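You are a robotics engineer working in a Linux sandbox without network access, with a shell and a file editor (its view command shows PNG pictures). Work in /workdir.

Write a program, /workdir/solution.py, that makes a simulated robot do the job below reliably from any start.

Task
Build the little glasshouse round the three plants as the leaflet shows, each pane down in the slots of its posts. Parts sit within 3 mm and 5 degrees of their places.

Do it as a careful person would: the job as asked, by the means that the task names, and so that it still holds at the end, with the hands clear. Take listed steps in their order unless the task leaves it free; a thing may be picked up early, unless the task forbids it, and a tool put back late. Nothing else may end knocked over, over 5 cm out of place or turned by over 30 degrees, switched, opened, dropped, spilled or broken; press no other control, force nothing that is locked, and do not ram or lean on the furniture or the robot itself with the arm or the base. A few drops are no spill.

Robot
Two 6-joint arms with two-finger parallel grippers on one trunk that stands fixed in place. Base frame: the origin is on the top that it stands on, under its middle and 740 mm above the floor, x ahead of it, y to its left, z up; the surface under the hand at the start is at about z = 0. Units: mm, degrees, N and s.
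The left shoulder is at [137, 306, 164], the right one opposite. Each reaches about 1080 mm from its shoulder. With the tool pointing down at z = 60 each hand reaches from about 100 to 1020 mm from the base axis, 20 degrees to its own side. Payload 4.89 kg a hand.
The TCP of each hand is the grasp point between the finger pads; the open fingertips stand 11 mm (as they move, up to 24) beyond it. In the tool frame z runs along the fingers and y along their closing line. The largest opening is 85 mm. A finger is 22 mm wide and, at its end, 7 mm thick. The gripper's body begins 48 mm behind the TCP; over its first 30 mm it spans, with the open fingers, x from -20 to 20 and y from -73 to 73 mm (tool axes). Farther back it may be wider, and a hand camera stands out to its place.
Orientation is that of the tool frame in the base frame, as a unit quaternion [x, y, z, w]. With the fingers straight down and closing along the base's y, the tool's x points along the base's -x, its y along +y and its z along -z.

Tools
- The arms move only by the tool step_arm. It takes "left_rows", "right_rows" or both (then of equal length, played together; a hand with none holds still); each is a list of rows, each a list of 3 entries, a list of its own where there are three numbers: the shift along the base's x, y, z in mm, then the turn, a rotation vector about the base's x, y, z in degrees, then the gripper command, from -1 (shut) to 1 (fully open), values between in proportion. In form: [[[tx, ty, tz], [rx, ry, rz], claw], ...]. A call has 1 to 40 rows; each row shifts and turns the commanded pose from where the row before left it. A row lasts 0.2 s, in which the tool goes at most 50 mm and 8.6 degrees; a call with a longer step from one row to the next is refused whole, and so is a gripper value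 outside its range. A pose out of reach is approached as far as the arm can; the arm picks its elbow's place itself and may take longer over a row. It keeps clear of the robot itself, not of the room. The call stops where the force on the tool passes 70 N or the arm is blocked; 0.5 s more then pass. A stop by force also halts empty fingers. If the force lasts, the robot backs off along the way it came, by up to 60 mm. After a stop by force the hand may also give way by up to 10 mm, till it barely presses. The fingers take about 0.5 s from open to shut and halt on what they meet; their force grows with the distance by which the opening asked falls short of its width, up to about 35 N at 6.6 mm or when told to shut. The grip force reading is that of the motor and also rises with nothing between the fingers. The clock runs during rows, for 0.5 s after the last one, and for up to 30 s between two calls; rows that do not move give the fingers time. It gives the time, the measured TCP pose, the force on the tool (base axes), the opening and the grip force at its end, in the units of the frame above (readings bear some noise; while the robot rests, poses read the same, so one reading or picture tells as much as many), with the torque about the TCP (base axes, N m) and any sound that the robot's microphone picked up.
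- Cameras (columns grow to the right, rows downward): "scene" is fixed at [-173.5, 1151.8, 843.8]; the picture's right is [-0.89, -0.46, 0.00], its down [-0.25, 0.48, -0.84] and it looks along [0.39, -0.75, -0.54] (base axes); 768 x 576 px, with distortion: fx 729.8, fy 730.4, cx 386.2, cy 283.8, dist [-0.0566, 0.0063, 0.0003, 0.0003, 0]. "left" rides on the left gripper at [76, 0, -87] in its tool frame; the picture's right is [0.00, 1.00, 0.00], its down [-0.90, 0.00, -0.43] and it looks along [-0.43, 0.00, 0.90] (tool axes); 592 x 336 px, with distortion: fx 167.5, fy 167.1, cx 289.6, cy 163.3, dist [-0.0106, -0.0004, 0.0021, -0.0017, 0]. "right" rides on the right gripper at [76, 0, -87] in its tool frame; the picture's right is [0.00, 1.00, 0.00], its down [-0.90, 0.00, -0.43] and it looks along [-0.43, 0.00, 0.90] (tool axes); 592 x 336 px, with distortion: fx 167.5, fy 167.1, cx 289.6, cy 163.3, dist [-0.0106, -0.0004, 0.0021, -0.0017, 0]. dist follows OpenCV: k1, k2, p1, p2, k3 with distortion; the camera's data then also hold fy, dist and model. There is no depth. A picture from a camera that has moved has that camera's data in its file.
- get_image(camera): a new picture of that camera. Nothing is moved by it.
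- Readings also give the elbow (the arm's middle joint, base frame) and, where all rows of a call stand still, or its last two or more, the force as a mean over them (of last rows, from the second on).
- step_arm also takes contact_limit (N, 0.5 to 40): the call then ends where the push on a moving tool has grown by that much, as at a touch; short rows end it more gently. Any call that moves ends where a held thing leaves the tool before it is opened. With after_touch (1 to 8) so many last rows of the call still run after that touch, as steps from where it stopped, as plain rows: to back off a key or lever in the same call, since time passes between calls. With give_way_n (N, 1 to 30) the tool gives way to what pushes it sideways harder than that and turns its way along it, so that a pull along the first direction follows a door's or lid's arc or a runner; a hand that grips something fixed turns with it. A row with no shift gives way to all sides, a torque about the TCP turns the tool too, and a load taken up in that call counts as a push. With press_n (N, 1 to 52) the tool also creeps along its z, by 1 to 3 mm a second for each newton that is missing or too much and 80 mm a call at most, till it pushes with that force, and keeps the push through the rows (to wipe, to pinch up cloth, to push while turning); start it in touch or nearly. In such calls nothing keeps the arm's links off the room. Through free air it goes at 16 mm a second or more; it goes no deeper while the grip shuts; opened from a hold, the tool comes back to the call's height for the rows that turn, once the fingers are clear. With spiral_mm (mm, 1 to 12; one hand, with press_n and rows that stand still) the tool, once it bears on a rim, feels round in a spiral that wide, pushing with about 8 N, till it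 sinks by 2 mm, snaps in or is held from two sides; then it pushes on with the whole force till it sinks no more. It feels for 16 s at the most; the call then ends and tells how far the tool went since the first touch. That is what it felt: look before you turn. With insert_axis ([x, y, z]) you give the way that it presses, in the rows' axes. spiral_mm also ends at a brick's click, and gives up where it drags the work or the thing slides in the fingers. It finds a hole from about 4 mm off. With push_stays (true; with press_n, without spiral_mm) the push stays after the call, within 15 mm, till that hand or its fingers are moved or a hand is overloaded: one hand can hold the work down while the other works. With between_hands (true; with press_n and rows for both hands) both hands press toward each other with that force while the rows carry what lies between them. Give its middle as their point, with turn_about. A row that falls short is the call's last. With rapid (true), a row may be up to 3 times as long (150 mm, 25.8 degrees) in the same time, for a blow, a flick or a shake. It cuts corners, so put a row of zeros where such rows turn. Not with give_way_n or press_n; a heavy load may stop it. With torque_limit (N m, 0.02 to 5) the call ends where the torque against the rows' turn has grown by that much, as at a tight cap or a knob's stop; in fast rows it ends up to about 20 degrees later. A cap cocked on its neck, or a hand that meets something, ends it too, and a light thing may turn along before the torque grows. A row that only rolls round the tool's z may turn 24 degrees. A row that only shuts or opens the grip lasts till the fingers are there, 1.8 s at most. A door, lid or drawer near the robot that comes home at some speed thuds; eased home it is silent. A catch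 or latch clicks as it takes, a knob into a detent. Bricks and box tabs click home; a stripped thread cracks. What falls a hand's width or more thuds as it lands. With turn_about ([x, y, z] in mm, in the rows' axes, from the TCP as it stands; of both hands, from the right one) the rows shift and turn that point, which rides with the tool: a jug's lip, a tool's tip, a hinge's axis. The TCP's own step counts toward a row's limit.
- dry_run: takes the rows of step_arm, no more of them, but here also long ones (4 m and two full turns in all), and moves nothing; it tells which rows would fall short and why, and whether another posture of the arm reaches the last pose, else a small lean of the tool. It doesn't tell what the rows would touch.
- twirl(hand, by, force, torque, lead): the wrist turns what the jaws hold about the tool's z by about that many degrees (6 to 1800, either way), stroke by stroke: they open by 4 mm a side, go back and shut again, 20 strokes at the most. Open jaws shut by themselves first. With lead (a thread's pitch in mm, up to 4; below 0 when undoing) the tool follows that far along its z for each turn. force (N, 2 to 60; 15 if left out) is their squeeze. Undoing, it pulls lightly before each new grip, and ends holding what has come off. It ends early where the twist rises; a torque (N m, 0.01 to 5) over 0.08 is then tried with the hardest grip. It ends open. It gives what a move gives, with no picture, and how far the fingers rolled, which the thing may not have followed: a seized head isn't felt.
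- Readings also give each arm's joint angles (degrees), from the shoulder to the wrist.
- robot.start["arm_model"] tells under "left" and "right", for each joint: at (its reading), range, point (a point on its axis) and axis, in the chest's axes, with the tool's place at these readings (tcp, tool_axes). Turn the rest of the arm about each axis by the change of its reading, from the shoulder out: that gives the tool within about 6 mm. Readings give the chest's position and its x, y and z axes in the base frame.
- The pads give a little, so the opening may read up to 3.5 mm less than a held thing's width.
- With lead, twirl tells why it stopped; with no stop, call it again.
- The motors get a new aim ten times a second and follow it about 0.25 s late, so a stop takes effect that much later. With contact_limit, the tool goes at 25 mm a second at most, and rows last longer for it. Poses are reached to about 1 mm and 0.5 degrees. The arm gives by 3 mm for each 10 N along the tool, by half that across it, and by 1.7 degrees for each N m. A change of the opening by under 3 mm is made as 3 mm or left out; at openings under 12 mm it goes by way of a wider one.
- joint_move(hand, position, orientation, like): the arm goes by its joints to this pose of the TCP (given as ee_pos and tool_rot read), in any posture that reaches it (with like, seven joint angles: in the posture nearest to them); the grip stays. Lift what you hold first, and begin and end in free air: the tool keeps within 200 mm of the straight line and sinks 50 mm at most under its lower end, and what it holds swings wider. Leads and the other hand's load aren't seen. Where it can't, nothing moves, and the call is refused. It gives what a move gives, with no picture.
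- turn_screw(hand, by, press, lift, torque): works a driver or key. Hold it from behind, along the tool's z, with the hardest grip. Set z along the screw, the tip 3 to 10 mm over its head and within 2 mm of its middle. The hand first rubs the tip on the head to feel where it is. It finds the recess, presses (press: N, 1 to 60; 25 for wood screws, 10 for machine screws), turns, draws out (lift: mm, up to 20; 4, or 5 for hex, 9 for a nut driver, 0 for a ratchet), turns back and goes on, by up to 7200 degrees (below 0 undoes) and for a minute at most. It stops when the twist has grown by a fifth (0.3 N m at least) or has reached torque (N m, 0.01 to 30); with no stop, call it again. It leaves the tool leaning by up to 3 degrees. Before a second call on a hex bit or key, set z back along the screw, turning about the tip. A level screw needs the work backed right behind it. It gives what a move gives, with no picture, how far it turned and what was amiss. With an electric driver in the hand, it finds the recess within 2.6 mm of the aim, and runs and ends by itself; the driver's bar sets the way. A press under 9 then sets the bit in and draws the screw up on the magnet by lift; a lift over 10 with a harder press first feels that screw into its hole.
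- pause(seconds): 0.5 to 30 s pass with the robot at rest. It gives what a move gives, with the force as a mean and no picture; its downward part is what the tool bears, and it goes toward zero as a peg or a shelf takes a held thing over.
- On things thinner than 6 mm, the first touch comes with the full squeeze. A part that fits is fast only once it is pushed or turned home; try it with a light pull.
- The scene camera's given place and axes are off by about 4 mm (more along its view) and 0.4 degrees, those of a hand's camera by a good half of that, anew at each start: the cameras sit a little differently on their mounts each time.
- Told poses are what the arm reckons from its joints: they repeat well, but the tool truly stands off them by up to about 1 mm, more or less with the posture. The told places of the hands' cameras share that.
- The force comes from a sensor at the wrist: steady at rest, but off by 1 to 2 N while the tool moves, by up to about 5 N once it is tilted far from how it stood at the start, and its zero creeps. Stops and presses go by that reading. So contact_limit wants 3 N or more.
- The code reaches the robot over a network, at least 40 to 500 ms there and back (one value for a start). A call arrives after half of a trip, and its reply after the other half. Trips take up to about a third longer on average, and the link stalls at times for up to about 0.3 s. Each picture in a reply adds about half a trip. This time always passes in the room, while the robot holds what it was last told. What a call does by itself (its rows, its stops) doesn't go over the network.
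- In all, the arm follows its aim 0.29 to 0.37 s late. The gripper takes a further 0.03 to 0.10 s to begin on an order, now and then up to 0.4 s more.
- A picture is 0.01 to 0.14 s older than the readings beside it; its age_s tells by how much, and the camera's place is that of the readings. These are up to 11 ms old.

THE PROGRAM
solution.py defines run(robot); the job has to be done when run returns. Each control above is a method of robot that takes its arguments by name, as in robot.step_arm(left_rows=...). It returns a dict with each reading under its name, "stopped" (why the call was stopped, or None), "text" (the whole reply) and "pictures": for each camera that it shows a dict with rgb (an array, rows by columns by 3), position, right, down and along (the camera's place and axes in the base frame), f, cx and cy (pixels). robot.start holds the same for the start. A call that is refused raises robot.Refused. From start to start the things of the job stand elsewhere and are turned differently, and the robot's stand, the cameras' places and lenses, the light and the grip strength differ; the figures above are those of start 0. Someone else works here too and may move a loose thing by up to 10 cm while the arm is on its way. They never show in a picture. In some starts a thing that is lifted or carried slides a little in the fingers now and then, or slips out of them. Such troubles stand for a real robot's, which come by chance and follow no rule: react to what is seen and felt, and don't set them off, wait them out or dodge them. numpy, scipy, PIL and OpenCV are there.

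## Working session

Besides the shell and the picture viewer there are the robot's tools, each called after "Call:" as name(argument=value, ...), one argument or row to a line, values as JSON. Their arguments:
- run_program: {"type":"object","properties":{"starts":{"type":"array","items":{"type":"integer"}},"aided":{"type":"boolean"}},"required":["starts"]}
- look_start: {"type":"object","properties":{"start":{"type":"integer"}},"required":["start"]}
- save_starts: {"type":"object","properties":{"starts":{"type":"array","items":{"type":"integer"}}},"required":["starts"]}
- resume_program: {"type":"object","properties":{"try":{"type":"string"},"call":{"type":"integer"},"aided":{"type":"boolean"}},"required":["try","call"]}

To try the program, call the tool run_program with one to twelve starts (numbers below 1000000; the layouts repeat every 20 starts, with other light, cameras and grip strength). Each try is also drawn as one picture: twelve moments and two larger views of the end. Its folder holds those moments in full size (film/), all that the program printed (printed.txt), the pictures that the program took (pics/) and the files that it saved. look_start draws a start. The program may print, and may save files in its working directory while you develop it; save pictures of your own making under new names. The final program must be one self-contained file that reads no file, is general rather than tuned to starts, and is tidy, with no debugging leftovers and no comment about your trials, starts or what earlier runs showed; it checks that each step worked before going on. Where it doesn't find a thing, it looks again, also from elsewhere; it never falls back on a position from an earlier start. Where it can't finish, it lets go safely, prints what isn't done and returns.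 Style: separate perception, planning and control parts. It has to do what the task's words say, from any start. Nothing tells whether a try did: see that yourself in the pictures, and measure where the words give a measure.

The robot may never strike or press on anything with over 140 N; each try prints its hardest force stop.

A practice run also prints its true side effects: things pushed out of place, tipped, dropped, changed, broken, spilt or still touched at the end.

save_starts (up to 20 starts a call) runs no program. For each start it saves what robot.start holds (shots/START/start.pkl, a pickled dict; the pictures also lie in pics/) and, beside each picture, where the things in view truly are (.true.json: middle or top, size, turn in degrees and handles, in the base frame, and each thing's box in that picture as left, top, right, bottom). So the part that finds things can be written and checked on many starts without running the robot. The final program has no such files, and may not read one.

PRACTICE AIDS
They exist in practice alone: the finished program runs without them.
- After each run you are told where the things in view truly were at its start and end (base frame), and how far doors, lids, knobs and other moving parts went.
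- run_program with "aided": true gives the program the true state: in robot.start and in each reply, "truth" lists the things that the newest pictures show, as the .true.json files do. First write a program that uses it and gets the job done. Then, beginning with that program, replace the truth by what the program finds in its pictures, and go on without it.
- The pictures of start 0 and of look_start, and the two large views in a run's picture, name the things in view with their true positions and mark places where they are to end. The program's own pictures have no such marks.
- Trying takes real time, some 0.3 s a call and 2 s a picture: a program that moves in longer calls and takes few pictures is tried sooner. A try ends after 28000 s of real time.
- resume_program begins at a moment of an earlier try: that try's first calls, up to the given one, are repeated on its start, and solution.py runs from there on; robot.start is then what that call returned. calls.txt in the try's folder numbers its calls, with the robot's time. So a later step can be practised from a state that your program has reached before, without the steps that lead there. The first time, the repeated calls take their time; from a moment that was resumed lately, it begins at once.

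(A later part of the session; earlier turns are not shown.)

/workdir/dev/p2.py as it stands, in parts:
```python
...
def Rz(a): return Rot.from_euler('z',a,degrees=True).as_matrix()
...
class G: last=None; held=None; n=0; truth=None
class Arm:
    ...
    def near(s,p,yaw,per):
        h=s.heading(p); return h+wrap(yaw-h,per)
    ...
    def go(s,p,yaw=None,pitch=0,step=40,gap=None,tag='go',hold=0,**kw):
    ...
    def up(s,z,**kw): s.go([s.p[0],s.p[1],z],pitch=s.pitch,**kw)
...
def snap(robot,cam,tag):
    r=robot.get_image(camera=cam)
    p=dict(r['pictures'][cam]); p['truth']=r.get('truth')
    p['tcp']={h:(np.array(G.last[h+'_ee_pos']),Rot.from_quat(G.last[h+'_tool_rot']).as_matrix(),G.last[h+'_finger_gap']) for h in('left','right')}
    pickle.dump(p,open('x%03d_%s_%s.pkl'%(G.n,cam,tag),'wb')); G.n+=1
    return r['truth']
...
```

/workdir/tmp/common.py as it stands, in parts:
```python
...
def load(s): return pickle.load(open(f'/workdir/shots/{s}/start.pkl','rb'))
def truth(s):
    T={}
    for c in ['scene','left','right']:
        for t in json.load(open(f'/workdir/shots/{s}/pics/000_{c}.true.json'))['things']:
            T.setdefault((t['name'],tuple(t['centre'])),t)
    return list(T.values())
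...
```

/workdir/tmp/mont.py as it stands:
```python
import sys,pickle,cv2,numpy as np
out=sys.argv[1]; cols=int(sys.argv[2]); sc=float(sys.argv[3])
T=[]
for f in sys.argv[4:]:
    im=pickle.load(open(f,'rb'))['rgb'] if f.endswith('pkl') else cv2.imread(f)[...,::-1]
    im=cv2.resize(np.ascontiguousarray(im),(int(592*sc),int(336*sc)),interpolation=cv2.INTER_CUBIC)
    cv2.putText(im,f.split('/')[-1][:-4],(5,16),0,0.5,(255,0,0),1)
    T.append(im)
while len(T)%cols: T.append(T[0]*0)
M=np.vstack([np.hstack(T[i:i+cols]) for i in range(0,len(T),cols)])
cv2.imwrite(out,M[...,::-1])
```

View /workdir/tmp/m.png

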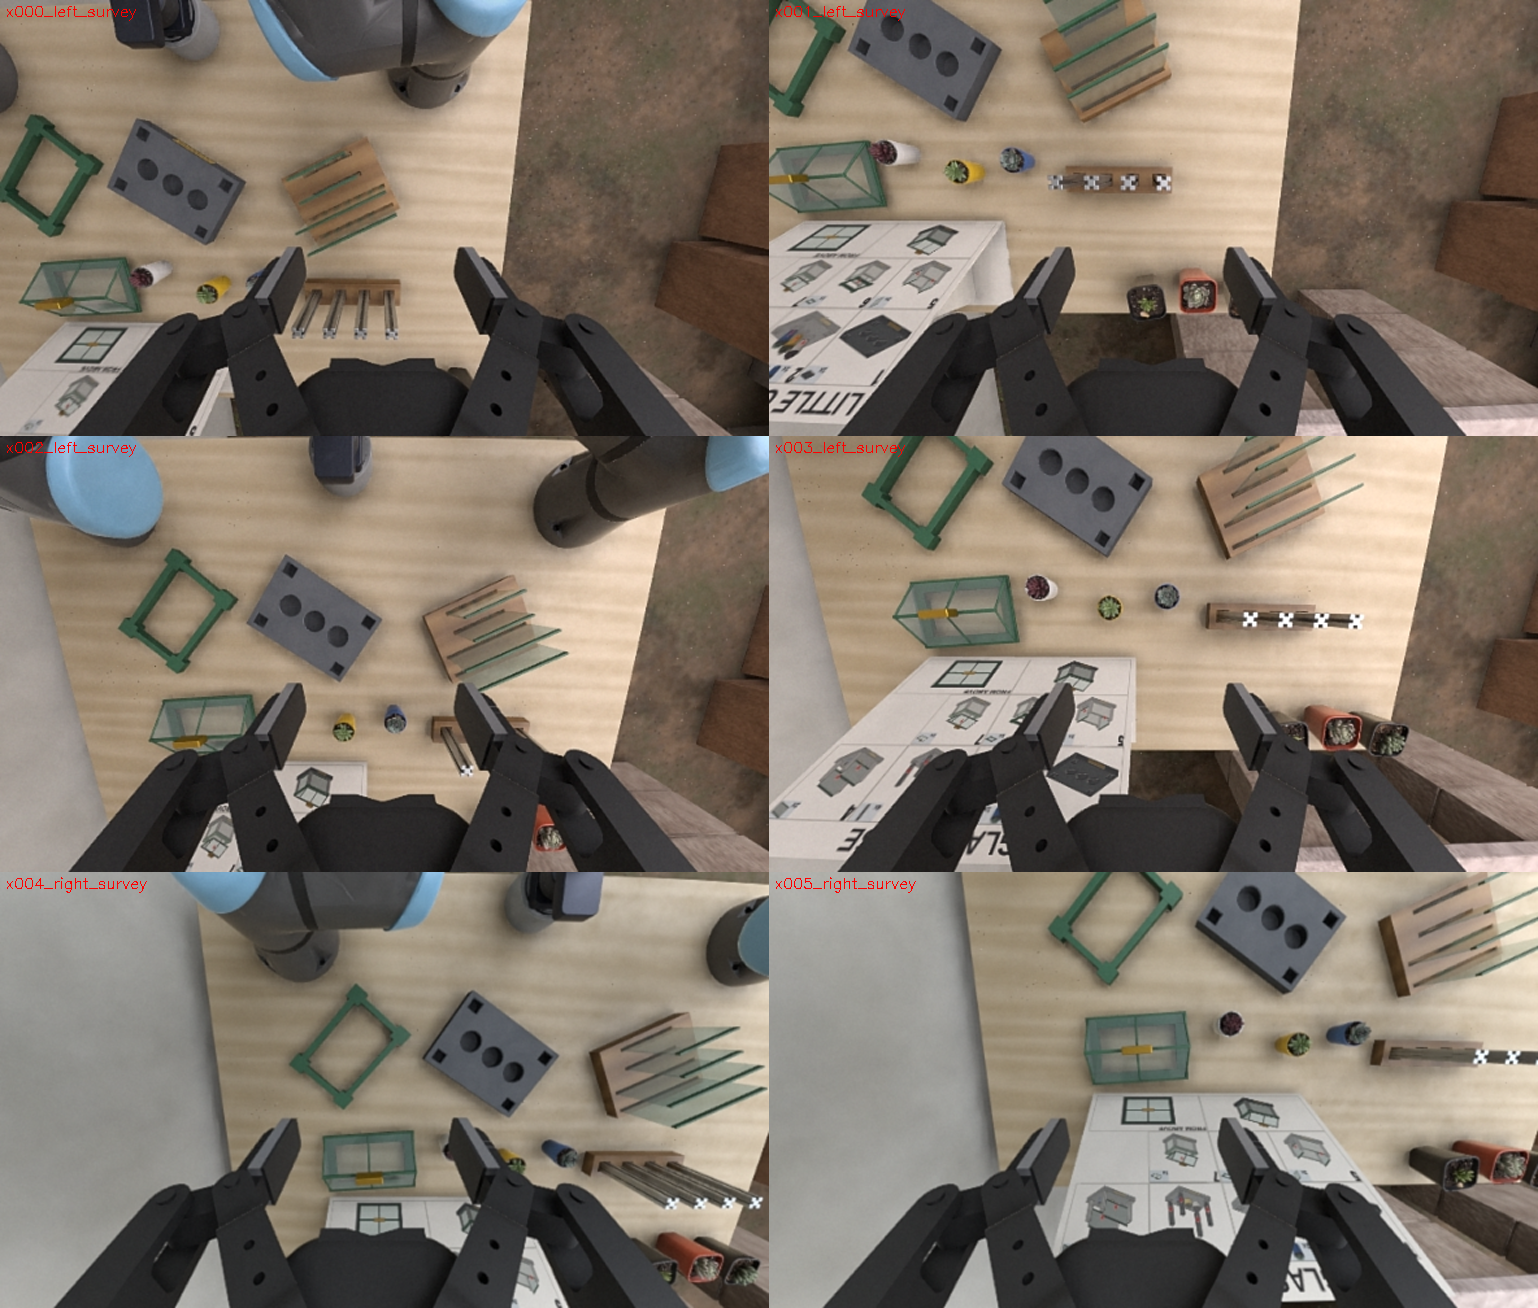

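```bash
cd /workdir && python tmp/mont.py tmp/m2.png 3 0.9 runs/004_start1/x00*.pkl && python - <<'E'
import sys; sys.path.insert(0,'tmp')
from common import *
for s in range(20):
    T=truth(s); o=[]
    for t in T:
        n=t['name']; c=t['centre']
        k={'slate plinth':'PL','eaves frame':'FR','gabled roof':'RF','glasshouse leaflet':'LF'}.get(n)
        if k is None and 'holder' in n: k='PH' if 'post' in n else 'RK'
        if k is None and 'small' in n: k='p'+n.split()[-1][:2]
        if k: o.append('%s(%d,%d,%d)'%(k,c[0],c[1],t['yaw']))
    pn=[t for t in T if 'pane' in t['name'] and 'holder' not in t['name']]
    print(s,' '.join(sorted(o)),'panes',[(int(t['centre'][0]),int(t['centre'][1])) for t in pn], int(pn[0]['yaw']) if pn else None)
print(json.dumps(truth(0)[0]))
E
```

```text
0 FR(248,-245,46) LF(687,1,-90) PH(499,376,-90) PL(213,101,-67) RF(496,-188,-94) pec(492,219,-31) pha(516,135,-52) pho(422,75,-149) panes [(423, 369), (383, 371), (343, 373), (303, 375)] -93
1 FR(234,-320,-111) LF(631,-184,-90) PH(475,160,-90) PL(296,-24,-93) RF(442,-307,-87) pec(580,98,-131) pha(463,-59,-179) pho(129,-116,-170) panes [(366, 245), (328, 234), (289, 223), (251, 212)] -74
2 FR(173,-186,147) PH(471,267,-95) PL(347,50,-90) RF(476,-309,-83) pec(530,419,-133) pha(470,-18,131) pho(197,92,143) panes [(362, 275), (328, 296), (294, 317), (261, 338)] -122
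3 FR(257,-241,170) LF(686,-80,-90) PL(351,5,-94) RF(496,-254,-91) pec(527,-55,-1) pha(620,227,-61) pho(507,30,-84) panes [(338, 216), (303, 235), (268, 254), (232, 273)] -118
4 FR(260,-330,138) LF(683,-173,-90) PH(505,278,-91) PL(274,-60,-124) RF(498,-292,-86) pec(469,95,71) pha(489,-6,-77) pho(454,-130,105) panes [(349, 287), (312, 270), (276, 253), (240, 236)] -65
5 FR(184,-183,155) PH(497,350,-90) PL(235,95,42) RF(502,-157,-91) RK(380,352,-90) pec(610,271,8) pha(461,204,-82) pho(501,99,-2) panes [(442, 352), (402, 352), (362, 352), (322, 352)] -90
6 FR(291,-263,-162) LF(686,-80,-90) PL(369,21,-97) RF(498,-271,-91) pec(529,62,-14) pho(523,-96,-1) panes [(386, 276), (347, 267), (308, 258), (269, 248)] -77
7 FR(171,-222,173) PL(239,46,6) RF(486,-165,-105) pec(445,3,-23) pha(511,356,109) pho(557,189,130) panes [(409, 260), (370, 263), (330, 266), (290, 269)] -94
8 FR(132,-197,-57) LF(636,-30,-90) PH(503,320,-83) PL(273,70,-98) RF(428,-204,-70) pec(416,-9,-78) pha(446,73,-163) pho(491,-47,5) panes [(371, 317), (332, 309), (293, 301), (253, 294)] -79
9 FR(228,-273,79) LF(636,-130,-90) PL(252,-41,-90) RF(445,-306,-86) pec(495,243,102) pha(466,-50,178) pho(429,-118,23) panes [(305, 213), (265, 211), (226, 209), (186, 207)] -87
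10 FR(221,-213,104) LF(682,-84,-89) PH(540,268,-97) PL(231,15,-172) RF(491,-254,-92) pec(391,-47,-173) pha(393,139,12) pho(489,-89,-58) panes [(402, 281), (363, 286), (323, 291), (283, 296)] -97
11 FR(269,-279,-29) PL(348,7,-95) RF(496,-284,-88) pec(477,-47,75) pha(197,52,34) pho(494,-130,-90) panes [(359, 281), (320, 273), (281, 264), (242, 255)] -77
12 FR(127,-233,-174) LF(686,-80,-90) PH(446,243,-71) PL(280,-1,172) RF(478,-309,-93) pec(540,-2,8) pha(455,56,112) pho(545,-112,-7) panes [(304, 215), (265, 210), (225, 205), (185, 199)] -82
13 FR(260,-277,150) PL(352,7,79) RF(494,-256,-86) pec(528,7,-107) pha(132,100,-90) pho(533,-73,73) panes [(435, 267), (395, 267), (355, 266), (315, 266)] -89
14 FR(245,-172,-154) PH(502,399,-103) PL(320,113,85) RF(459,-139,-92) pec(497,111,68) pha(486,195,-118) pho(533,15,-3) panes [(339, 408), (303, 389), (268, 371), (232, 353)] -63
15 FR(203,-238,-147) LF(685,25,-90) PH(497,350,-90) PL(238,92,61) RF(502,-195,-92) pec(452,94,-170) pha(591,355,-179) pho(402,174,-29) panes [(433, 367), (394, 372), (354, 377), (314, 383)] -98
16 FR(195,-234,60) LF(636,-30,-90) PL(193,52,80) RF(447,-186,-94) pec(576,271,-52) pha(399,28,-163) pho(406,153,-65) panes [(319, 315), (279, 317), (239, 318), (199, 320)] -93
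17 FR(302,-321,-104) LF(686,-80,-90) PL(316,-69,82) RF(502,-290,-88) pec(591,257,-150) pha(453,115,156) pho(530,-118,12) panes [(303, 225), (269, 204), (234, 183), (200, 162)] -59
18 FR(255,-434,104) PH(497,139,-106) PL(260,-123,-33) RF(504,-284,-88) pec(314,52,70) pha(340,394,-148) pho(451,-78,-6) panes [(331, 227), (292, 217), (253, 207), (215, 197)] -75
19 FR(234,-337,126) PH(563,211,-84) PL(320,-44,-92) RF(480,-310,-94) pec(454,15,169) pha(152,208,-130) pho(499,-104,141) panes [(428, 181), (388, 184), (348, 187), (308, 190)] -94
{"name": "slate plinth", "centre": [213.0, 101.0, 12.0], "size": [210.0, 150.0, 24.0], "yaw": -67.0, "tilt": 0, "foot_top_z": [0.0, 24.0], "box": [422, 306, 505, 383]}
```

View /workdir/tmp/m2.png

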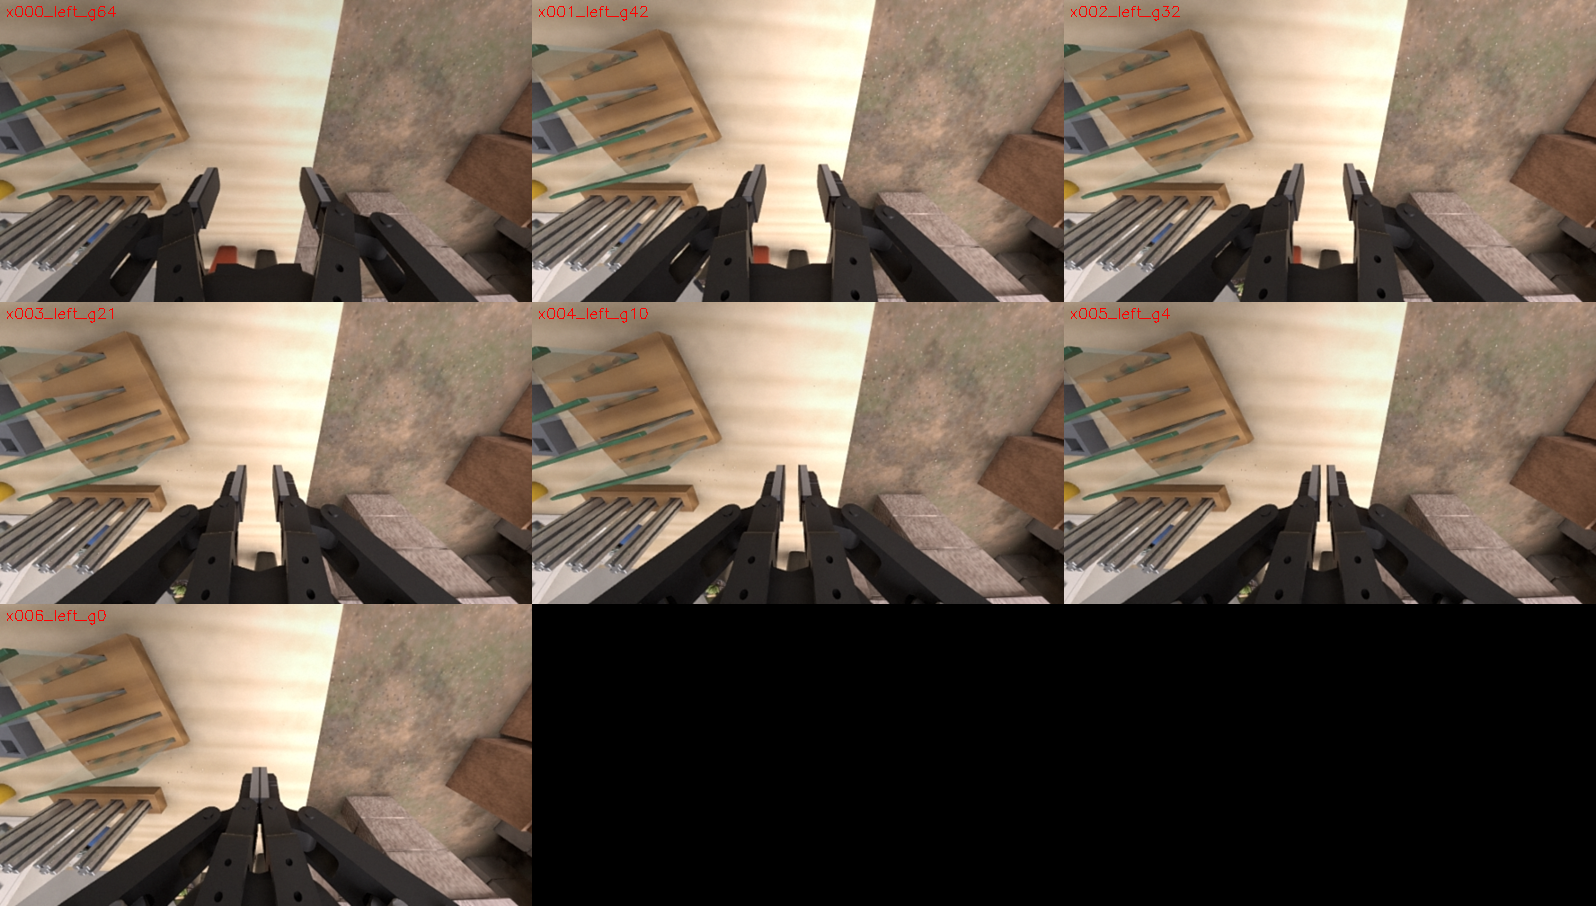

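```bash
cd /workdir && python tmp/mont.py tmp/m.png 3 1.0 runs/006_start4/x00[9]*.pkl runs/006_start4/x01[0-5]*.pkl runs/006_start4/x02[4-7]*.pkl runs/006_start4/x039*.pkl runs/006_start4/x04[0-3]*.pkl runs/006_start4/x05[4-5]*.pkl; python - <<'E'
import pickle
s=pickle.load(open('/workdir/shots/0/start.pkl','rb'))
print(s.keys()); print(s['arm_model'])
E
```

```text
dict_keys(['stopped', 'text', 'clock', 'left_ee_pos', 'left_tool_rot', 'left_wrist_force', 'left_moment', 'left_finger_gap', 'left_gripper_force', 'left_joint angles', 'left_elbow', 'right_ee_pos', 'right_tool_rot', 'right_wrist_force', 'right_moment', 'right_finger_gap', 'right_gripper_force', 'right_joint angles', 'right_elbow', 'chest position', 'chest axes', 'pictures', 'arm_model'])
{'left': {'at': [-34.0, -8.13, 0.0, 100.11, 91.97, 89.99, -34.0], 'range': [[-170.0, 170.0], [-95.0, 112.0], [0.0, 0.0], [2.0, 164.0], [-66.0, 273.0], [-170.0, 170.0], [-175.0, 175.0]], 'point': [[60.0, 420.0, 0.0], [137.2, 305.6, 0.0], [137.2, 305.6, 0.0], [14.1, 380.6, 420.8], [338.8, 599.6, 407.3], [409.9, 494.3, 407.3], [492.8, 550.2, 307.2]], 'axis': [[0.0, 0.0, -1.0], [-0.5592, 0.829, 0.0], [0.0, 0.0, 0.0], [-0.5592, 0.829, 0.0], [0.5592, -0.829, 0.0], [0.829, 0.5592, -0.0001], [0.0, 0.0003, 1.0]], 'slides': [False, False, False, False, False, False, False], 'tcp': [492.8, 550.2, 165.2], 'tool_axes': [[-1.0, -0.0001, 0.0], [-0.0001, 1.0, -0.0003], [0.0, -0.0003, -1.0]]}, 'right': {'at': [34.32, 14.28, 0.0, 83.93, 98.27, 90.0, 34.31], 'range': [[-170.0, 170.0], [-95.0, 112.0], [0.0, 0.0], [2.0, 164.0], [-66.0, 273.0], [-170.0, 170.0], [-175.0, 175.0]], 'point': [[60.0, -420.0, 0.0], [-17.8, -306.0, 0.0], [-17.8, -306.0, 0.0], [142.7, -355.1, 411.9], [463.1, -136.4, 355.9], [391.5, -31.5, 355.9], [474.2, 24.9, 256.0]],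 'axis': [[0.0, 0.0, 1.0], [-0.5638, 0.8259, 0.0], [0.0, 0.0, 0.0], [-0.5638, 0.8259, 0.0], [0.5638, -0.8259, 0.0], [-0.8259, -0.5638, -0.0009], [0.0008, 0.0005, -1.0]], 'slides': [False, False, False, False, False, False, False], 'tcp': [474.3, 25.0, 113.9], 'tool_axes': [[-1.0, -0.0001, -0.0008], [-0.0001, 1.0, 0.0005], [0.0008, 0.0005, -1.0]]}}
```

View /workdir/tmp/m.png

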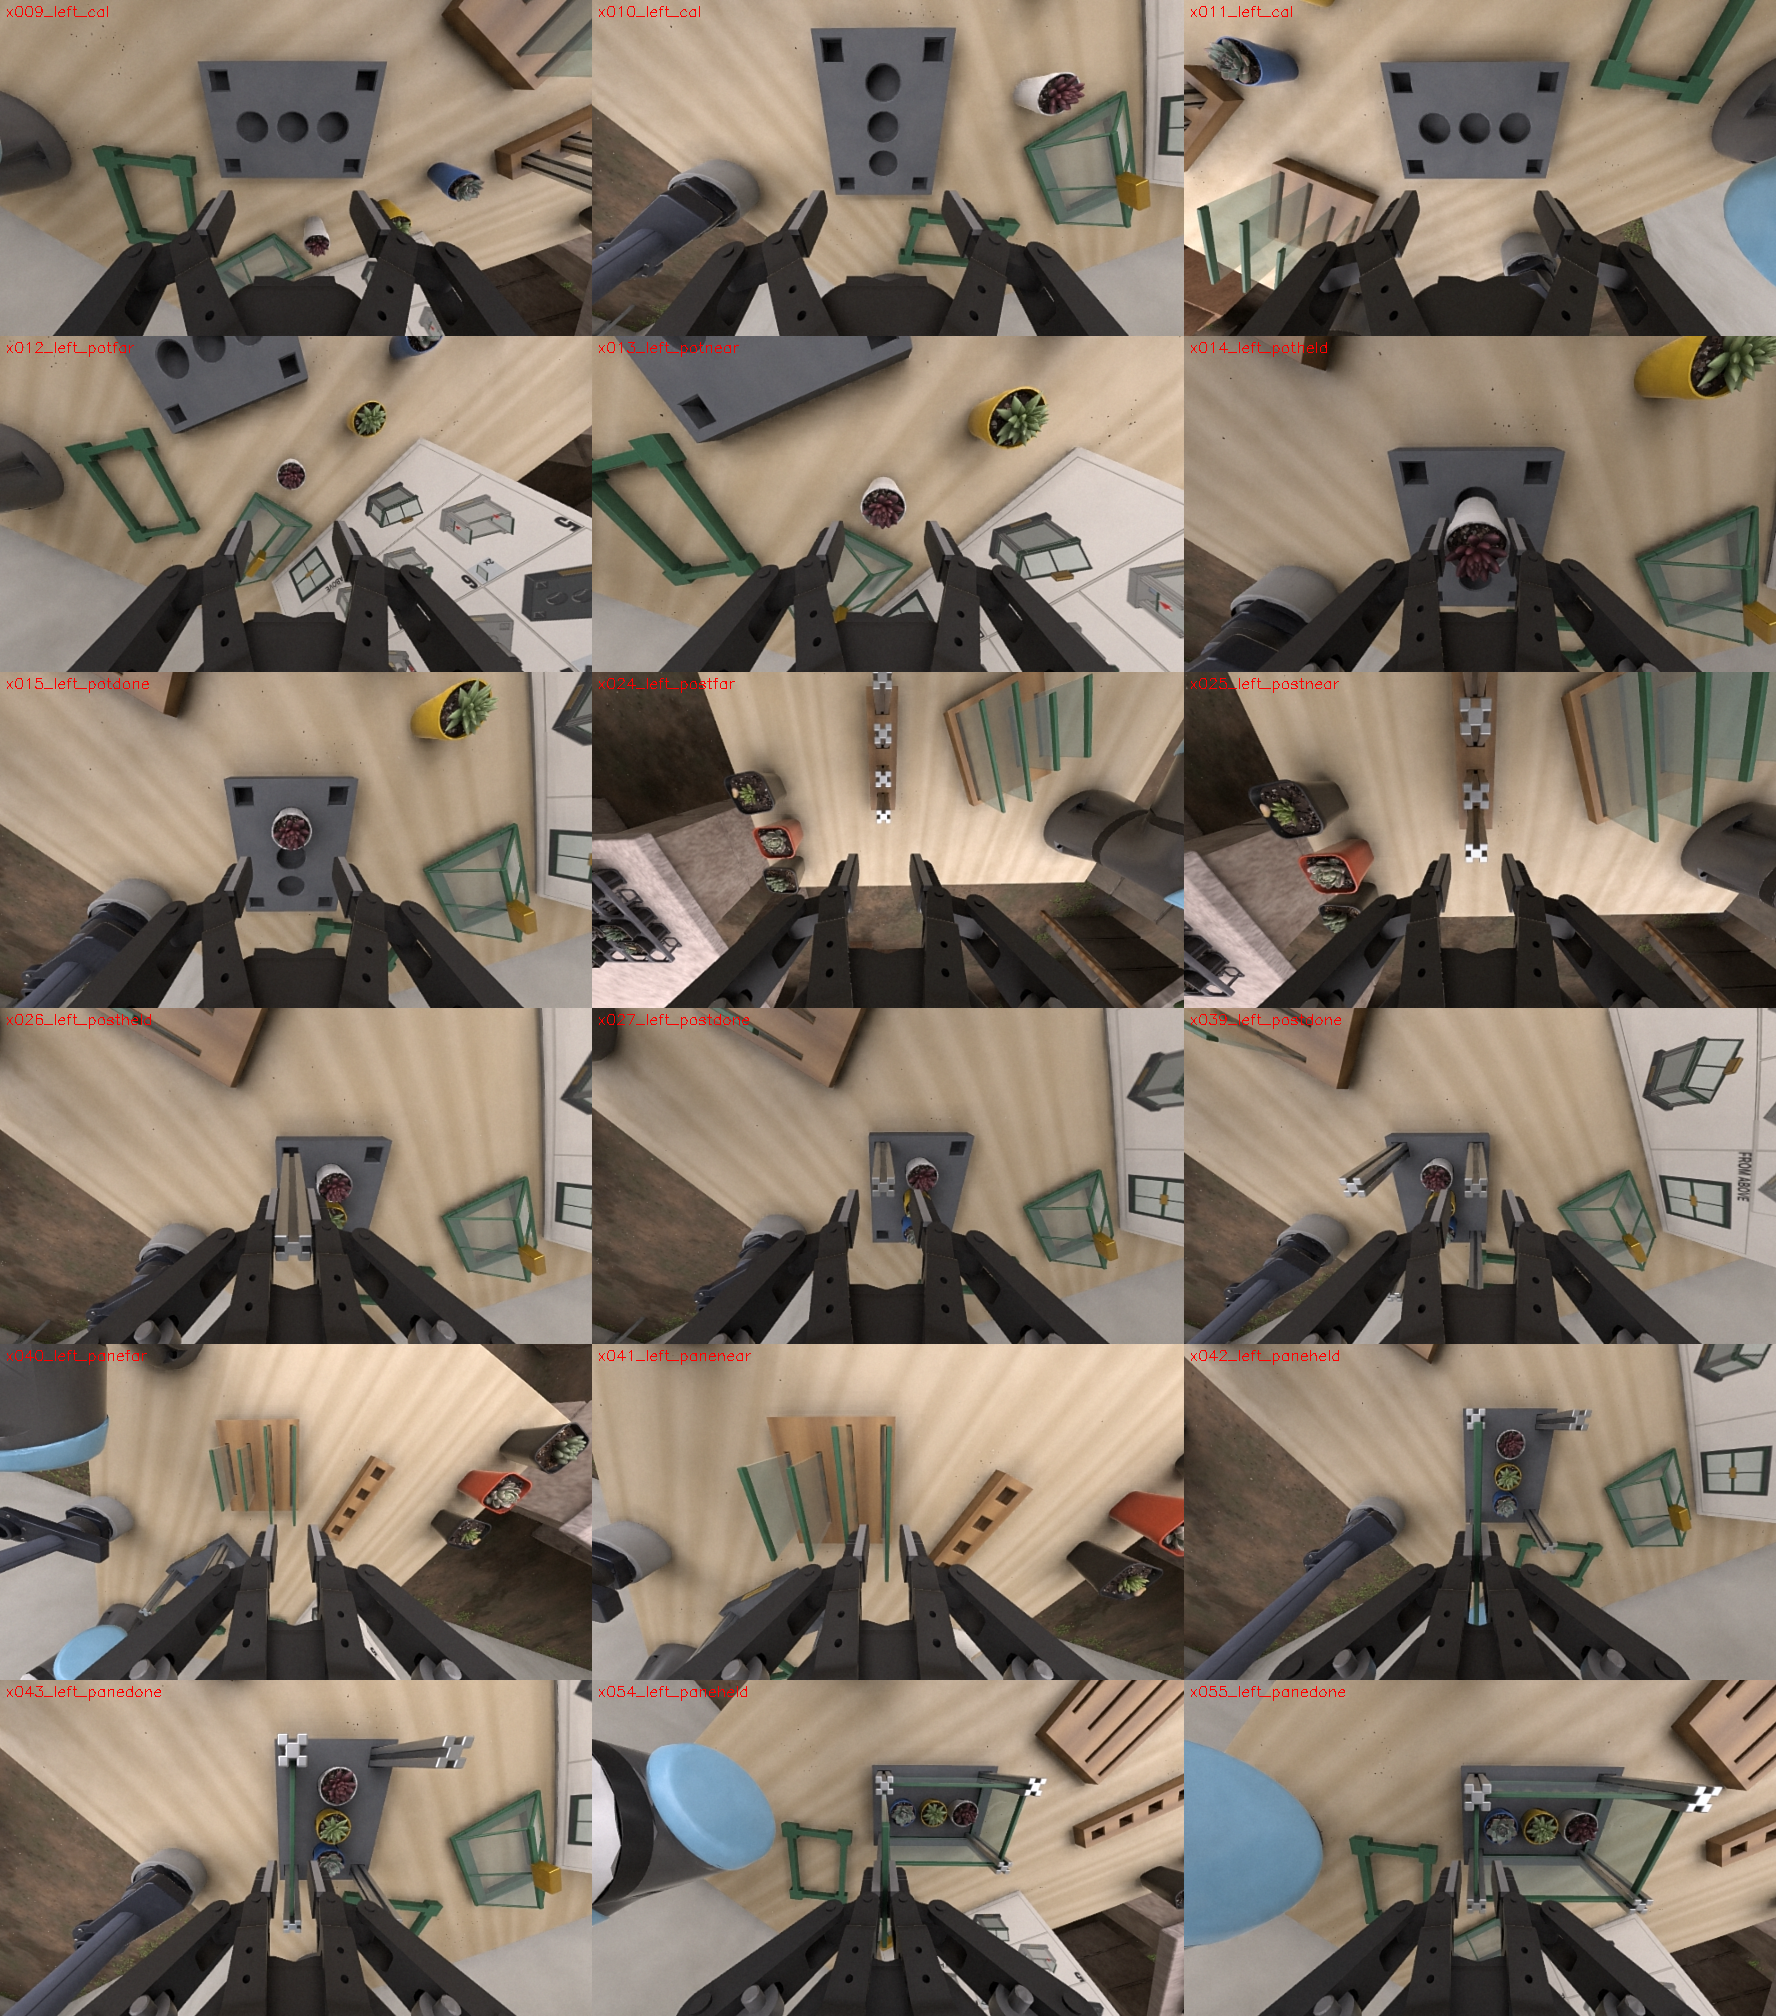

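```bash
cd /workdir && python - <<'E'
import sys; sys.path.insert(0,'tmp')
from common import *
for s in range(20):
    S=load(s); print(s,np.round(S['pictures']['scene']['position']),S['left_ee_pos'],S['right_ee_pos'],S['left_tool_rot'],S['right_tool_rot'],S['right_elbow'],S['chest position'])
E
python tmp/mont.py tmp/m.png 4 0.75 $(for s in 0 1 2 3 4 5 6 7 8 9 10 11 12 13 14 15 16 17 18 19; do echo shots/$s/pics/000_right.png; done)
```

```text
0 [-174. 1152.  844.] [492.9, 550.1, 329.2] [474.3, 24.9, 277.9] [0.0, 1.0, 0.0, 0.0] [0.0, 1.0, 0.0, 0.0] [143.0, -354.9, 576.0] [0.0, 0.1, 164.0]
1 [  52.    8. 1002.] [516.3, 219.2, 319.2] [541.6, -146.7, 317.4] [-0.001, 1.0, 0.0, 0.0] [0.001, 1.0, 0.001, 0.001] [102.1, -400.9, 587.1] [0.1, 0.1, 164.0]
2 [-393. 1439.  824.] [494.9, 430.1, 258.7] [388.4, 13.2, 345.6] [0.0, 1.0, 0.0, 0.0] [0.001, 1.0, 0.0, 0.0] [83.1, -393.1, 588.0] [-0.1, 0.0, 164.0]
3 [  80.  107. 1068.] [626.6, 392.3, 312.8] [606.8, -140.8, 288.8] [0.0, 1.0, 0.0, 0.001] [0.0, 1.0, 0.0, -0.001] [164.9, -386.0, 575.1] [0.0, 0.2, 164.1]
4 [-250.  887.  812.] [530.3, 291.7, 295.8] [529.8, -185.4, 297.2] [0.0, 1.0, 0.0, 0.0] [0.0, 1.0, 0.0, 0.0] [77.2, -409.1, 589.0] [0.0, 0.1, 163.9]
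5 [  30.  -48. 1038.] [463.0, 520.0, 276.4] [473.4, -33.9, 346.6] [0.0, 1.0, 0.0, 0.0] [0.0, 1.0, 0.0, 0.0] [106.9, -385.9, 584.8] [0.1, 0.0, 164.0]
6 [-499. 1256.  754.] [684.9, 324.0, 252.1] [549.9, -112.0, 253.3] [0.0, 1.0, 0.0, 0.0] [0.0, 1.0, 0.001, 0.001] [133.1, -388.1, 581.0] [0.2, -0.0, 163.9]
7 [  92. -106. 1071.] [704.6, 359.4, 251.6] [548.0, -121.5, 312.9] [0.0, 1.0, 0.0, 0.0] [0.001, 1.0, 0.0, 0.0] [120.1, -393.0, 584.0] [0.1, 0.0, 164.1]
8 [-337. 1336.  995.] [471.4, 401.2, 281.1] [547.0, -124.2, 337.8] [0.001, 1.0, 0.0, 0.0] [0.0, 1.0, 0.0, 0.0] [117.0, -395.1, 585.0] [0.0, 0.1, 164.0]
9 [ 111.   25. 1081.] [604.9, 272.3, 338.1] [550.2, -108.5, 341.5] [-0.002, 1.0, -0.001, 0.0] [-0.001, 1.0, 0.001, 0.002] [126.1, -390.2, 583.0] [0.0, -0.1, 163.8]
10 [ 40. 725. 674.] [559.4, 286.8, 329.8] [612.7, -145.3, 298.2] [0.0, 1.0, 0.0, 0.0] [0.001, 1.0, 0.0, 0.0] [167.2, -385.9, 573.9] [0.1, 0.0, 164.0]
11 [  69. -205. 1001.] [643.3, 311.6, 248.9] [548.6, -117.4, 329.3] [0.0, 1.0, -0.001, 0.0] [0.0, 1.0, -0.001, -0.001] [122.1, -391.9, 584.0] [-0.0, 0.1, 164.0]
12 [133. 681. 706.] [564.7, 258.0, 340.4] [539.0, -155.2, 284.7] [0.0, 1.0, 0.0, 0.0] [0.0, 1.0, 0.0, 0.0] [99.8, -402.1, 587.1] [0.1, 0.0, 163.9]
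13 [ 169.   21. 1073.] [601.0, 376.9, 314.1] [644.8, -295.3, 311.0] [0.0, 1.0, 0.0, 0.0] [0.001, 1.0, 0.0, 0.0] [151.9, -414.0, 579.1] [0.1, 0.0, 164.0]
14 [ 60. 899. 446.] [532.0, 463.2, 256.0] [474.9, 1.4, 333.1] [0.0, 1.0, 0.001, 0.0] [0.0, 1.0, 0.0, 0.0] [127.1, -369.1, 581.0] [0.2, -0.0, 164.2]
15 [  72.  218. 1037.] [479.6, 393.4, 294.8] [559.2, -43.3, 271.3] [0.0, 1.0, 0.001, 0.002] [0.0, 1.0, 0.001, 0.0] [169.0, -362.0, 571.1] [0.1, 0.0, 164.0]
16 [-14. 784. 718.] [529.6, 454.0, 344.4] [474.2, 20.8, 321.8] [0.0, 1.0, 0.001, 0.0] [0.001, 1.0, 0.0, 0.0] [136.9, -359.1, 577.8] [-0.0, 0.0, 163.8]
17 [-402. 1144. 1064.] [608.9, 272.8, 306.6] [536.0, -164.6, 323.4] [0.0, 1.0, 0.0, 0.0] [0.0, 1.0, 0.001, 0.0] [89.1, -406.1, 587.9] [0.3, 0.1, 164.0]
18 [ 101.   75. 1110.] [532.6, 176.2, 253.1] [659.3, -392.0, 272.9] [0.0, 1.0, 0.0, 0.0] [0.0, 1.0, -0.001, 0.0] [157.8, -430.0, 578.0] [0.0, 0.2, 163.9]
19 [ 111.  -12. 1026.] [639.1, 234.3, 253.1] [529.5, -184.5, 306.7] [0.0, 1.0, 0.0, 0.0] [0.001, 1.0, 0.0, 0.0] [76.0, -408.8, 588.9] [0.0, 0.1, 164.1]
```

View /workdir/tmp/m.png

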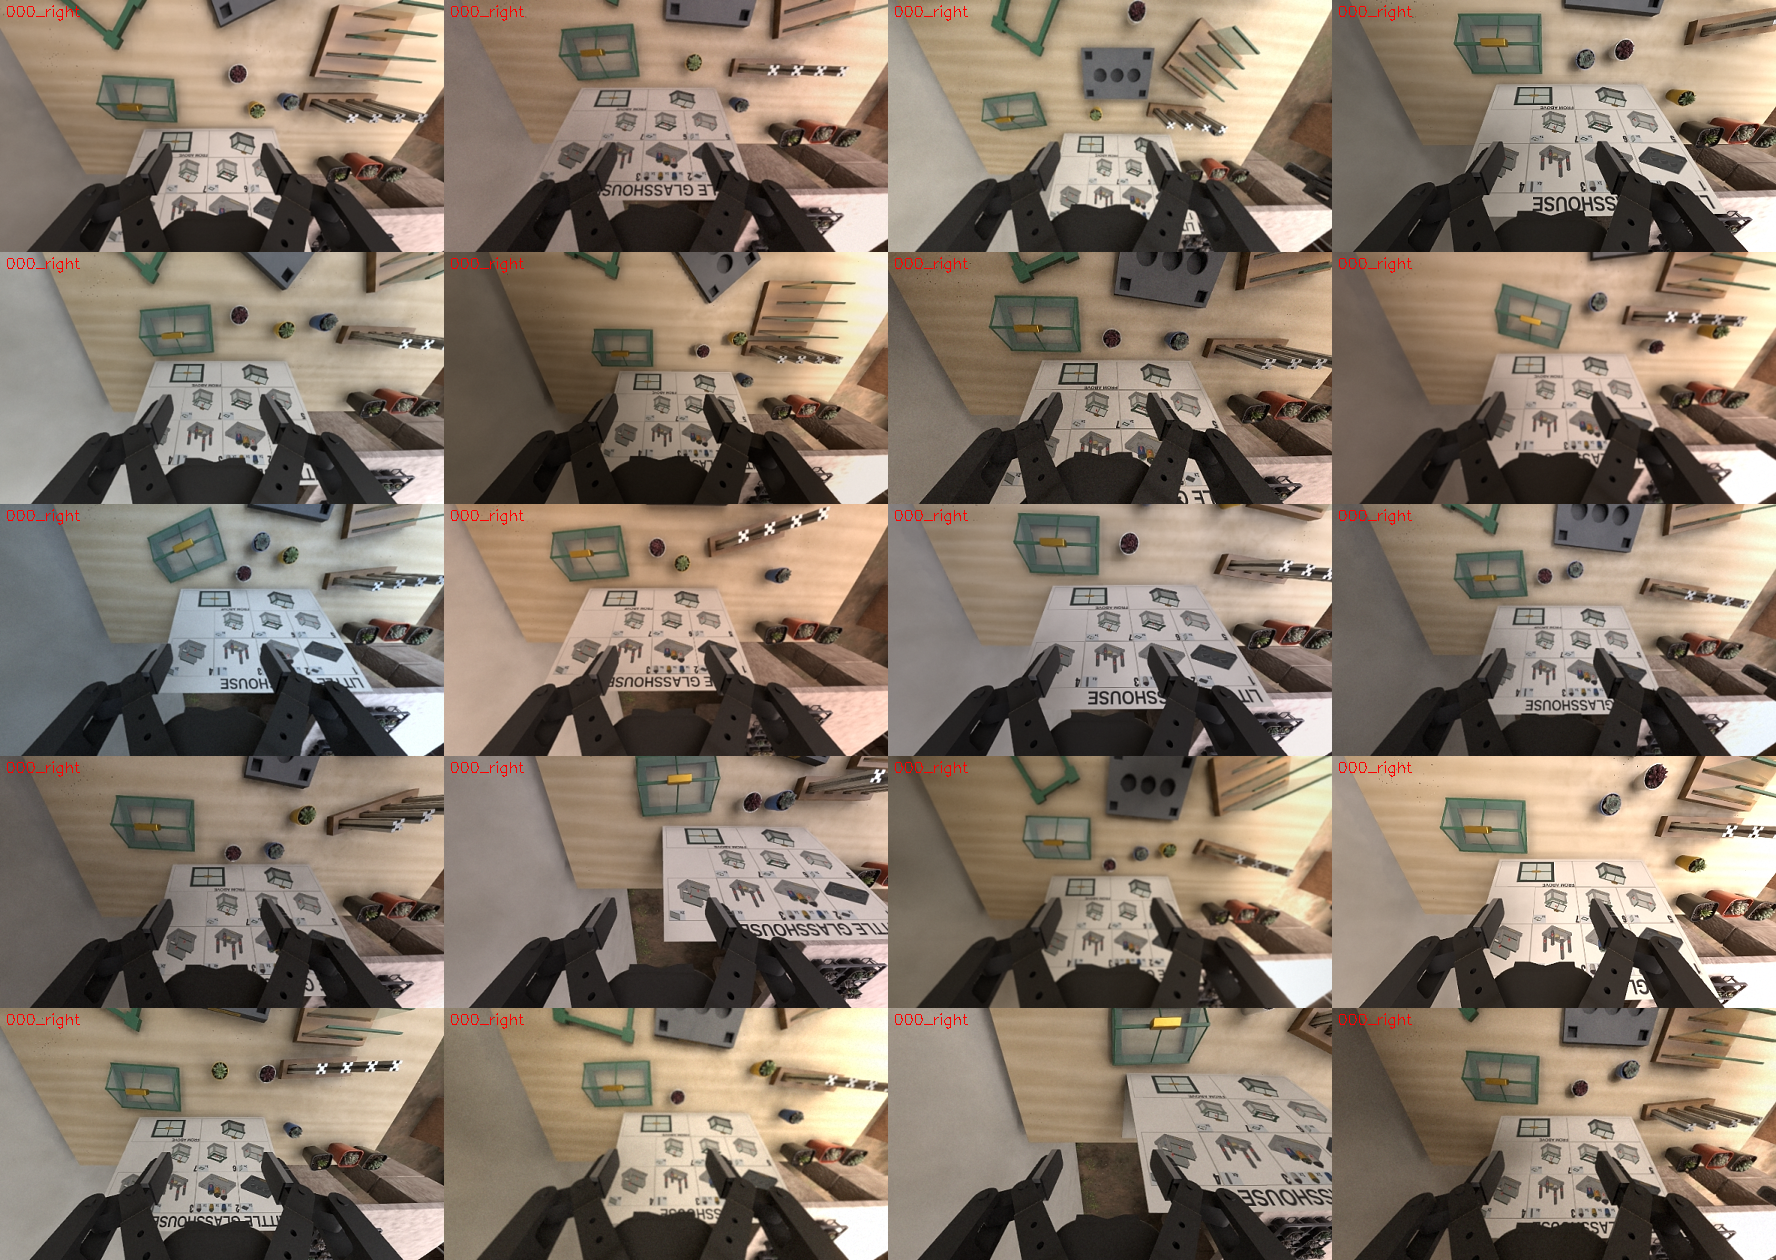

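```bash
cd /workdir && python - <<'E'
import sys; sys.path.insert(0,'tmp')
from common import *
FR=[];RF=[];PN=[];PO=[];PL=[]
for s in range(20):
    T=truth(s)
    for t in T:
        n=t['name']; c=t['centre']
        if n=='eaves frame': FR.append((s,c[0],c[1],t['yaw']))
        if n=='gabled roof': RF.append((s,c[0],c[1],t['yaw']))
        if n=='slate plinth': PL.append((s,c[0],c[1],t['yaw']))
        if n=='short pane' and np.hypot(c[0]-60,c[1]-420)<270: PN.append((s,c[0],c[1],t['yaw']))
        if 'small' in n and np.hypot(c[0]-60,c[1]-420)<400: PO.append((s,c[0],c[1],0))
src=open('dev/p2.py').read().split('class Fail')[0]
src+=f"FR={FR}\nRF={RF}\nPN={PN}\nPO={PO}\nPL={PL}\n"+'''
def dry(a,p,yaw):
    n=4; d=np.array(p,float)-a.p
    rows=[[[d[0]/n,d[1]/n,0],[0,0,(yaw-a.yaw)/n],0]]*n+[[[0,0,d[2]],[0,0,0],0]]
    r=a.r.dry_run(left_rows=rows)
    k=[k for k in r if 'short' in k]
    return str(r[k[0]])[:230] if k else 'ok'
def run(robot):
    G.last=robot.start
    L=Arm(robot,'left'); R=Arm(robot,'right')
    L.up(330); R.up(330); R.go([480,-60,400],0); print(G.last['right_elbow'])
    R.go([380,-70,600],30); print(G.last['right_elbow'])
    R.go([200,-150,680],40); print(G.last['right_elbow'],G.last['right_joint angles'])
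    snap(robot,'scene','park'); snap(robot,'right','park')
    L.go([380,0,265],-40)
    for s,x,y,yaw in FR:
        for sg in(1,-1):
            p=np.array([x,y,26.5])+Rz(yaw)@[0,55*sg,0]; w=L.near(p,yaw,180)
            print('FR',s,np.round(p),round(w),dry(L,p,w))
    for s,x,y,yaw in RF:
        p=[x,y,85]; w=L.near(p,yaw,180); o=dry(L,p,w)
        if o!='ok': print('RF',s,p,o)
    for s,x,y,yaw in PL:
        for q in([85,55,107],[-85,55,107],[85,-55,107],[-85,-55,107],[52,0,46],[-52,0,46]):
            p=np.array([x,y,0])+Rz(yaw)@q; w=L.near(p,yaw,180); o=dry(L,p,w)
            if o!='ok': print('PL',s,np.round(p),o)
    L.go([380,300,265],0)
    for s,x,y,yaw in PN:
        p=[x,y,97]; w=L.near(p,yaw,180); print('PN',s,p,round(w),dry(L,p,w))
    for s,x,y,yaw in PO:
        p=[x,y,42]; w=L.near(p,yaw,180); print('PO',s,p,round(w),dry(L,p,w))
'''
open('solution.py','w').write(src)
E
```

```text
(no output)
```

Call:
run_program(
  starts=[18],
  aided=true,
)

```text
start 18: the program ran to its end; ended at 49 s after 212 calls; force stops 0; side effects: none; picture: runs/007_start18/film.png
truly, at the start (base frame, mm): slate plinth middle [260.0, -123.0, 12.0], turned -33.0 degrees; small maroon houseleek middle [451.0, -78.0, 31.0], turned -6.0 degrees; small spiky haworthia middle [340.0, 394.0, 33.0], turned -148.0 degrees; small red-tipped echeveria middle [314.0, 52.0, 29.0], turned 70.0 degrees; corner post middle [517.0, 211.0, 70.0], turned -106.0 degrees; corner post middle [503.0, 163.0, 70.0], turned -106.0 degrees; corner post middle [490.0, 114.0, 70.0], turned -106.0 degrees; corner post middle [476.0, 66.0, 70.0], turned -106.0 degrees; long pane middle [331.0, 227.0, 56.0], turned -75.0 degrees; long pane middle [292.0, 217.0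, 56.0], turned -75.0 degrees; short pane middle [253.0, 207.0, 56.0], turned -75.0 degrees; short pane middle [215.0, 197.0, 56.0], turned -75.0 degrees; eaves frame middle [255.0, -434.0, 8.0], turned 104.0 degrees; gabled roof middle [504.0, -284.0, 39.0], turned -88.0 degrees; corner post holder middle [497.0, 139.0, 11.0], turned -106.0 degrees; potted yellow-green haworthia middle [732.0, 280.0, 39.0], turned -81.0 degrees
truly, at the end (base frame, mm): slate plinth middle [260.0, -123.0, 12.0], turned -33.0 degrees; small maroon houseleek middle [451.0, -78.0, 31.0], turned -6.0 degrees; small spiky haworthia middle [340.0, 394.0, 33.0], turned -148.0 degrees; small red-tipped echeveria middle [314.0, 52.0, 29.0], turned 70.0 degrees; corner post middle [517.0, 211.0, 70.0], turned -106.0 degrees; corner post middle [503.0, 163.0, 70.0], turned -106.0 degrees; corner post middle [490.0, 114.0, 70.0], turned -106.0 degrees; corner post middle [476.0, 66.0, 70.0], turned -106.0 degrees; long pane middle [331.0, 227.0, 56.0], turned -75.0 degrees; long pane middle [292.0, 217.0, 56.0], turned -75.0 degrees; short pane middle [253.0, 207.0, 56.0], turned -75.0 degrees; short pane middle [215.0, 197.0, 56.0], turned -75.0 degrees; eaves frame middle [255.0, -434.0, 8.0], turned 104.0 degrees; gabled roof middle [504.0, -284.0, 39.0], turned -88.0 degrees; pane holder middle [271.0, 211.0, 11.0], turned -75.0 degrees; corner post holder middle [497.0, 139.0, 11.0], turned -106.0 degrees
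9.   26.] -30 ok
FR 14 [ 269. -221.   26.] 26 ok
FR 14 [ 221. -123.   26.] 26 ok
FR 15 [ 233. -284.   26.] -147 ok
FR 15 [ 173. -192.   26.] -147 ok
FR 16 [ 147. -206.   26.] -120 ok
FR 16 [ 243. -262.   26.] -120 ok
FR 17 [ 355. -334.   26.] -104 ok
FR 17 [ 249. -308.   26.] -104 ok
FR 18 [ 202. -447.   26.] -76 row 4, 5 (row 4: the arm would meet the robot's body; short by 34.0 mm and 3.0 degrees; no clear posture reaches the last pose from here)
FR 18 [ 308. -421.   26.] -76 row 4 (row 4: joint 3 at its end (1 is at the shoulder); short by 25.0 mm and 2.0 degrees; another posture of the arm reaches the last pose)
FR 19 [ 190. -369.   26.] -54 row 5 (row 5: the arm would meet the other arm; short by 151.0 mm and 0.0 degrees; no clear posture reaches the last pose from here)
FR 19 [ 278. -305.   26.] -54 ok
go l t 45.2 cmd [380. 300. 265.] pos [379.4, 299.9, 264.8] dR [-0.2  0.   0.2] F [0.7, -0.5, 0.1] M [0.08, 0.09, 0.01] gap 85.2 0.0  
PN 0 [303.0, 375.0, 97] 87 ok
PN 2 [294.0, 317.0, 97] 58 ok
PN 2 [261.0, 338.0, 97] 58 ok
PN 3 [268.0, 254.0, 97] 62 ok
PN 3 [232.0, 273.0, 97] 62 ok
PN 4 [240.0, 236.0, 97] -65 ok
PN 8 [293.0, 301.0, 97] -79 ok
PN 8 [253.0, 294.0, 97] -79 ok
PN 9 [226.0, 209.0, 97] -87 ok
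PN 9 [186.0, 207.0, 97] -87 ok
PN 10 [283.0, 296.0, 97] 83 ok
PN 11 [242.0, 255.0, 97] -77 ok
PN 12 [185.0, 199.0, 97] -82 ok
PN 14 [268.0, 371.0, 97] -63 ok
PN 14 [232.0, 353.0, 97] -63 row 5 (row 5: the arm would meet the robot's body; short by 121.0 mm and 0.0 degrees; no clear posture reaches the last pose from here; it does with the tool turned by [5.0, 14.0, 0.0] degrees about the base axes)
PN 15 [314.0, 383.0, 97] 82 ok
PN 16 [239.0, 318.0, 97] 87 row 5 (row 5: the arm would meet the robot's body; short by 60.0 mm and 0.0 degrees; no clear posture reaches the last pose from here; it does with the tool turned by [1.0, 15.0, 0.0] degrees about the base axes)
PN 16 [199.0, 320.0, 97] 87 row 5 (row 5: the arm would meet the robot's body; short by 142.0 mm and 0.0 degrees; no clear posture reaches the last pose from here; it does with the tool turned by [15.0, -1.0, 0.0] degrees about the base axes)
PO 2 [197.0, 92.0, 42] 0 ok
PO 11 [197.0, 52.0, 42] 0 ok
PO 13 [132.0, 100.0, 42] 0 ok
PO 18 [340.0, 394.0, 42] 0 ok
PO 19 [152.0, 208.0, 42] 0 row 5 (row 5: the arm would meet the robot's body; short by 7.0 mm and 0.0 degrees; no clear posture reaches the last pose from here; it does with the tool turned by [0.0, 15.0, 0.0] degrees about the base axes)
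```

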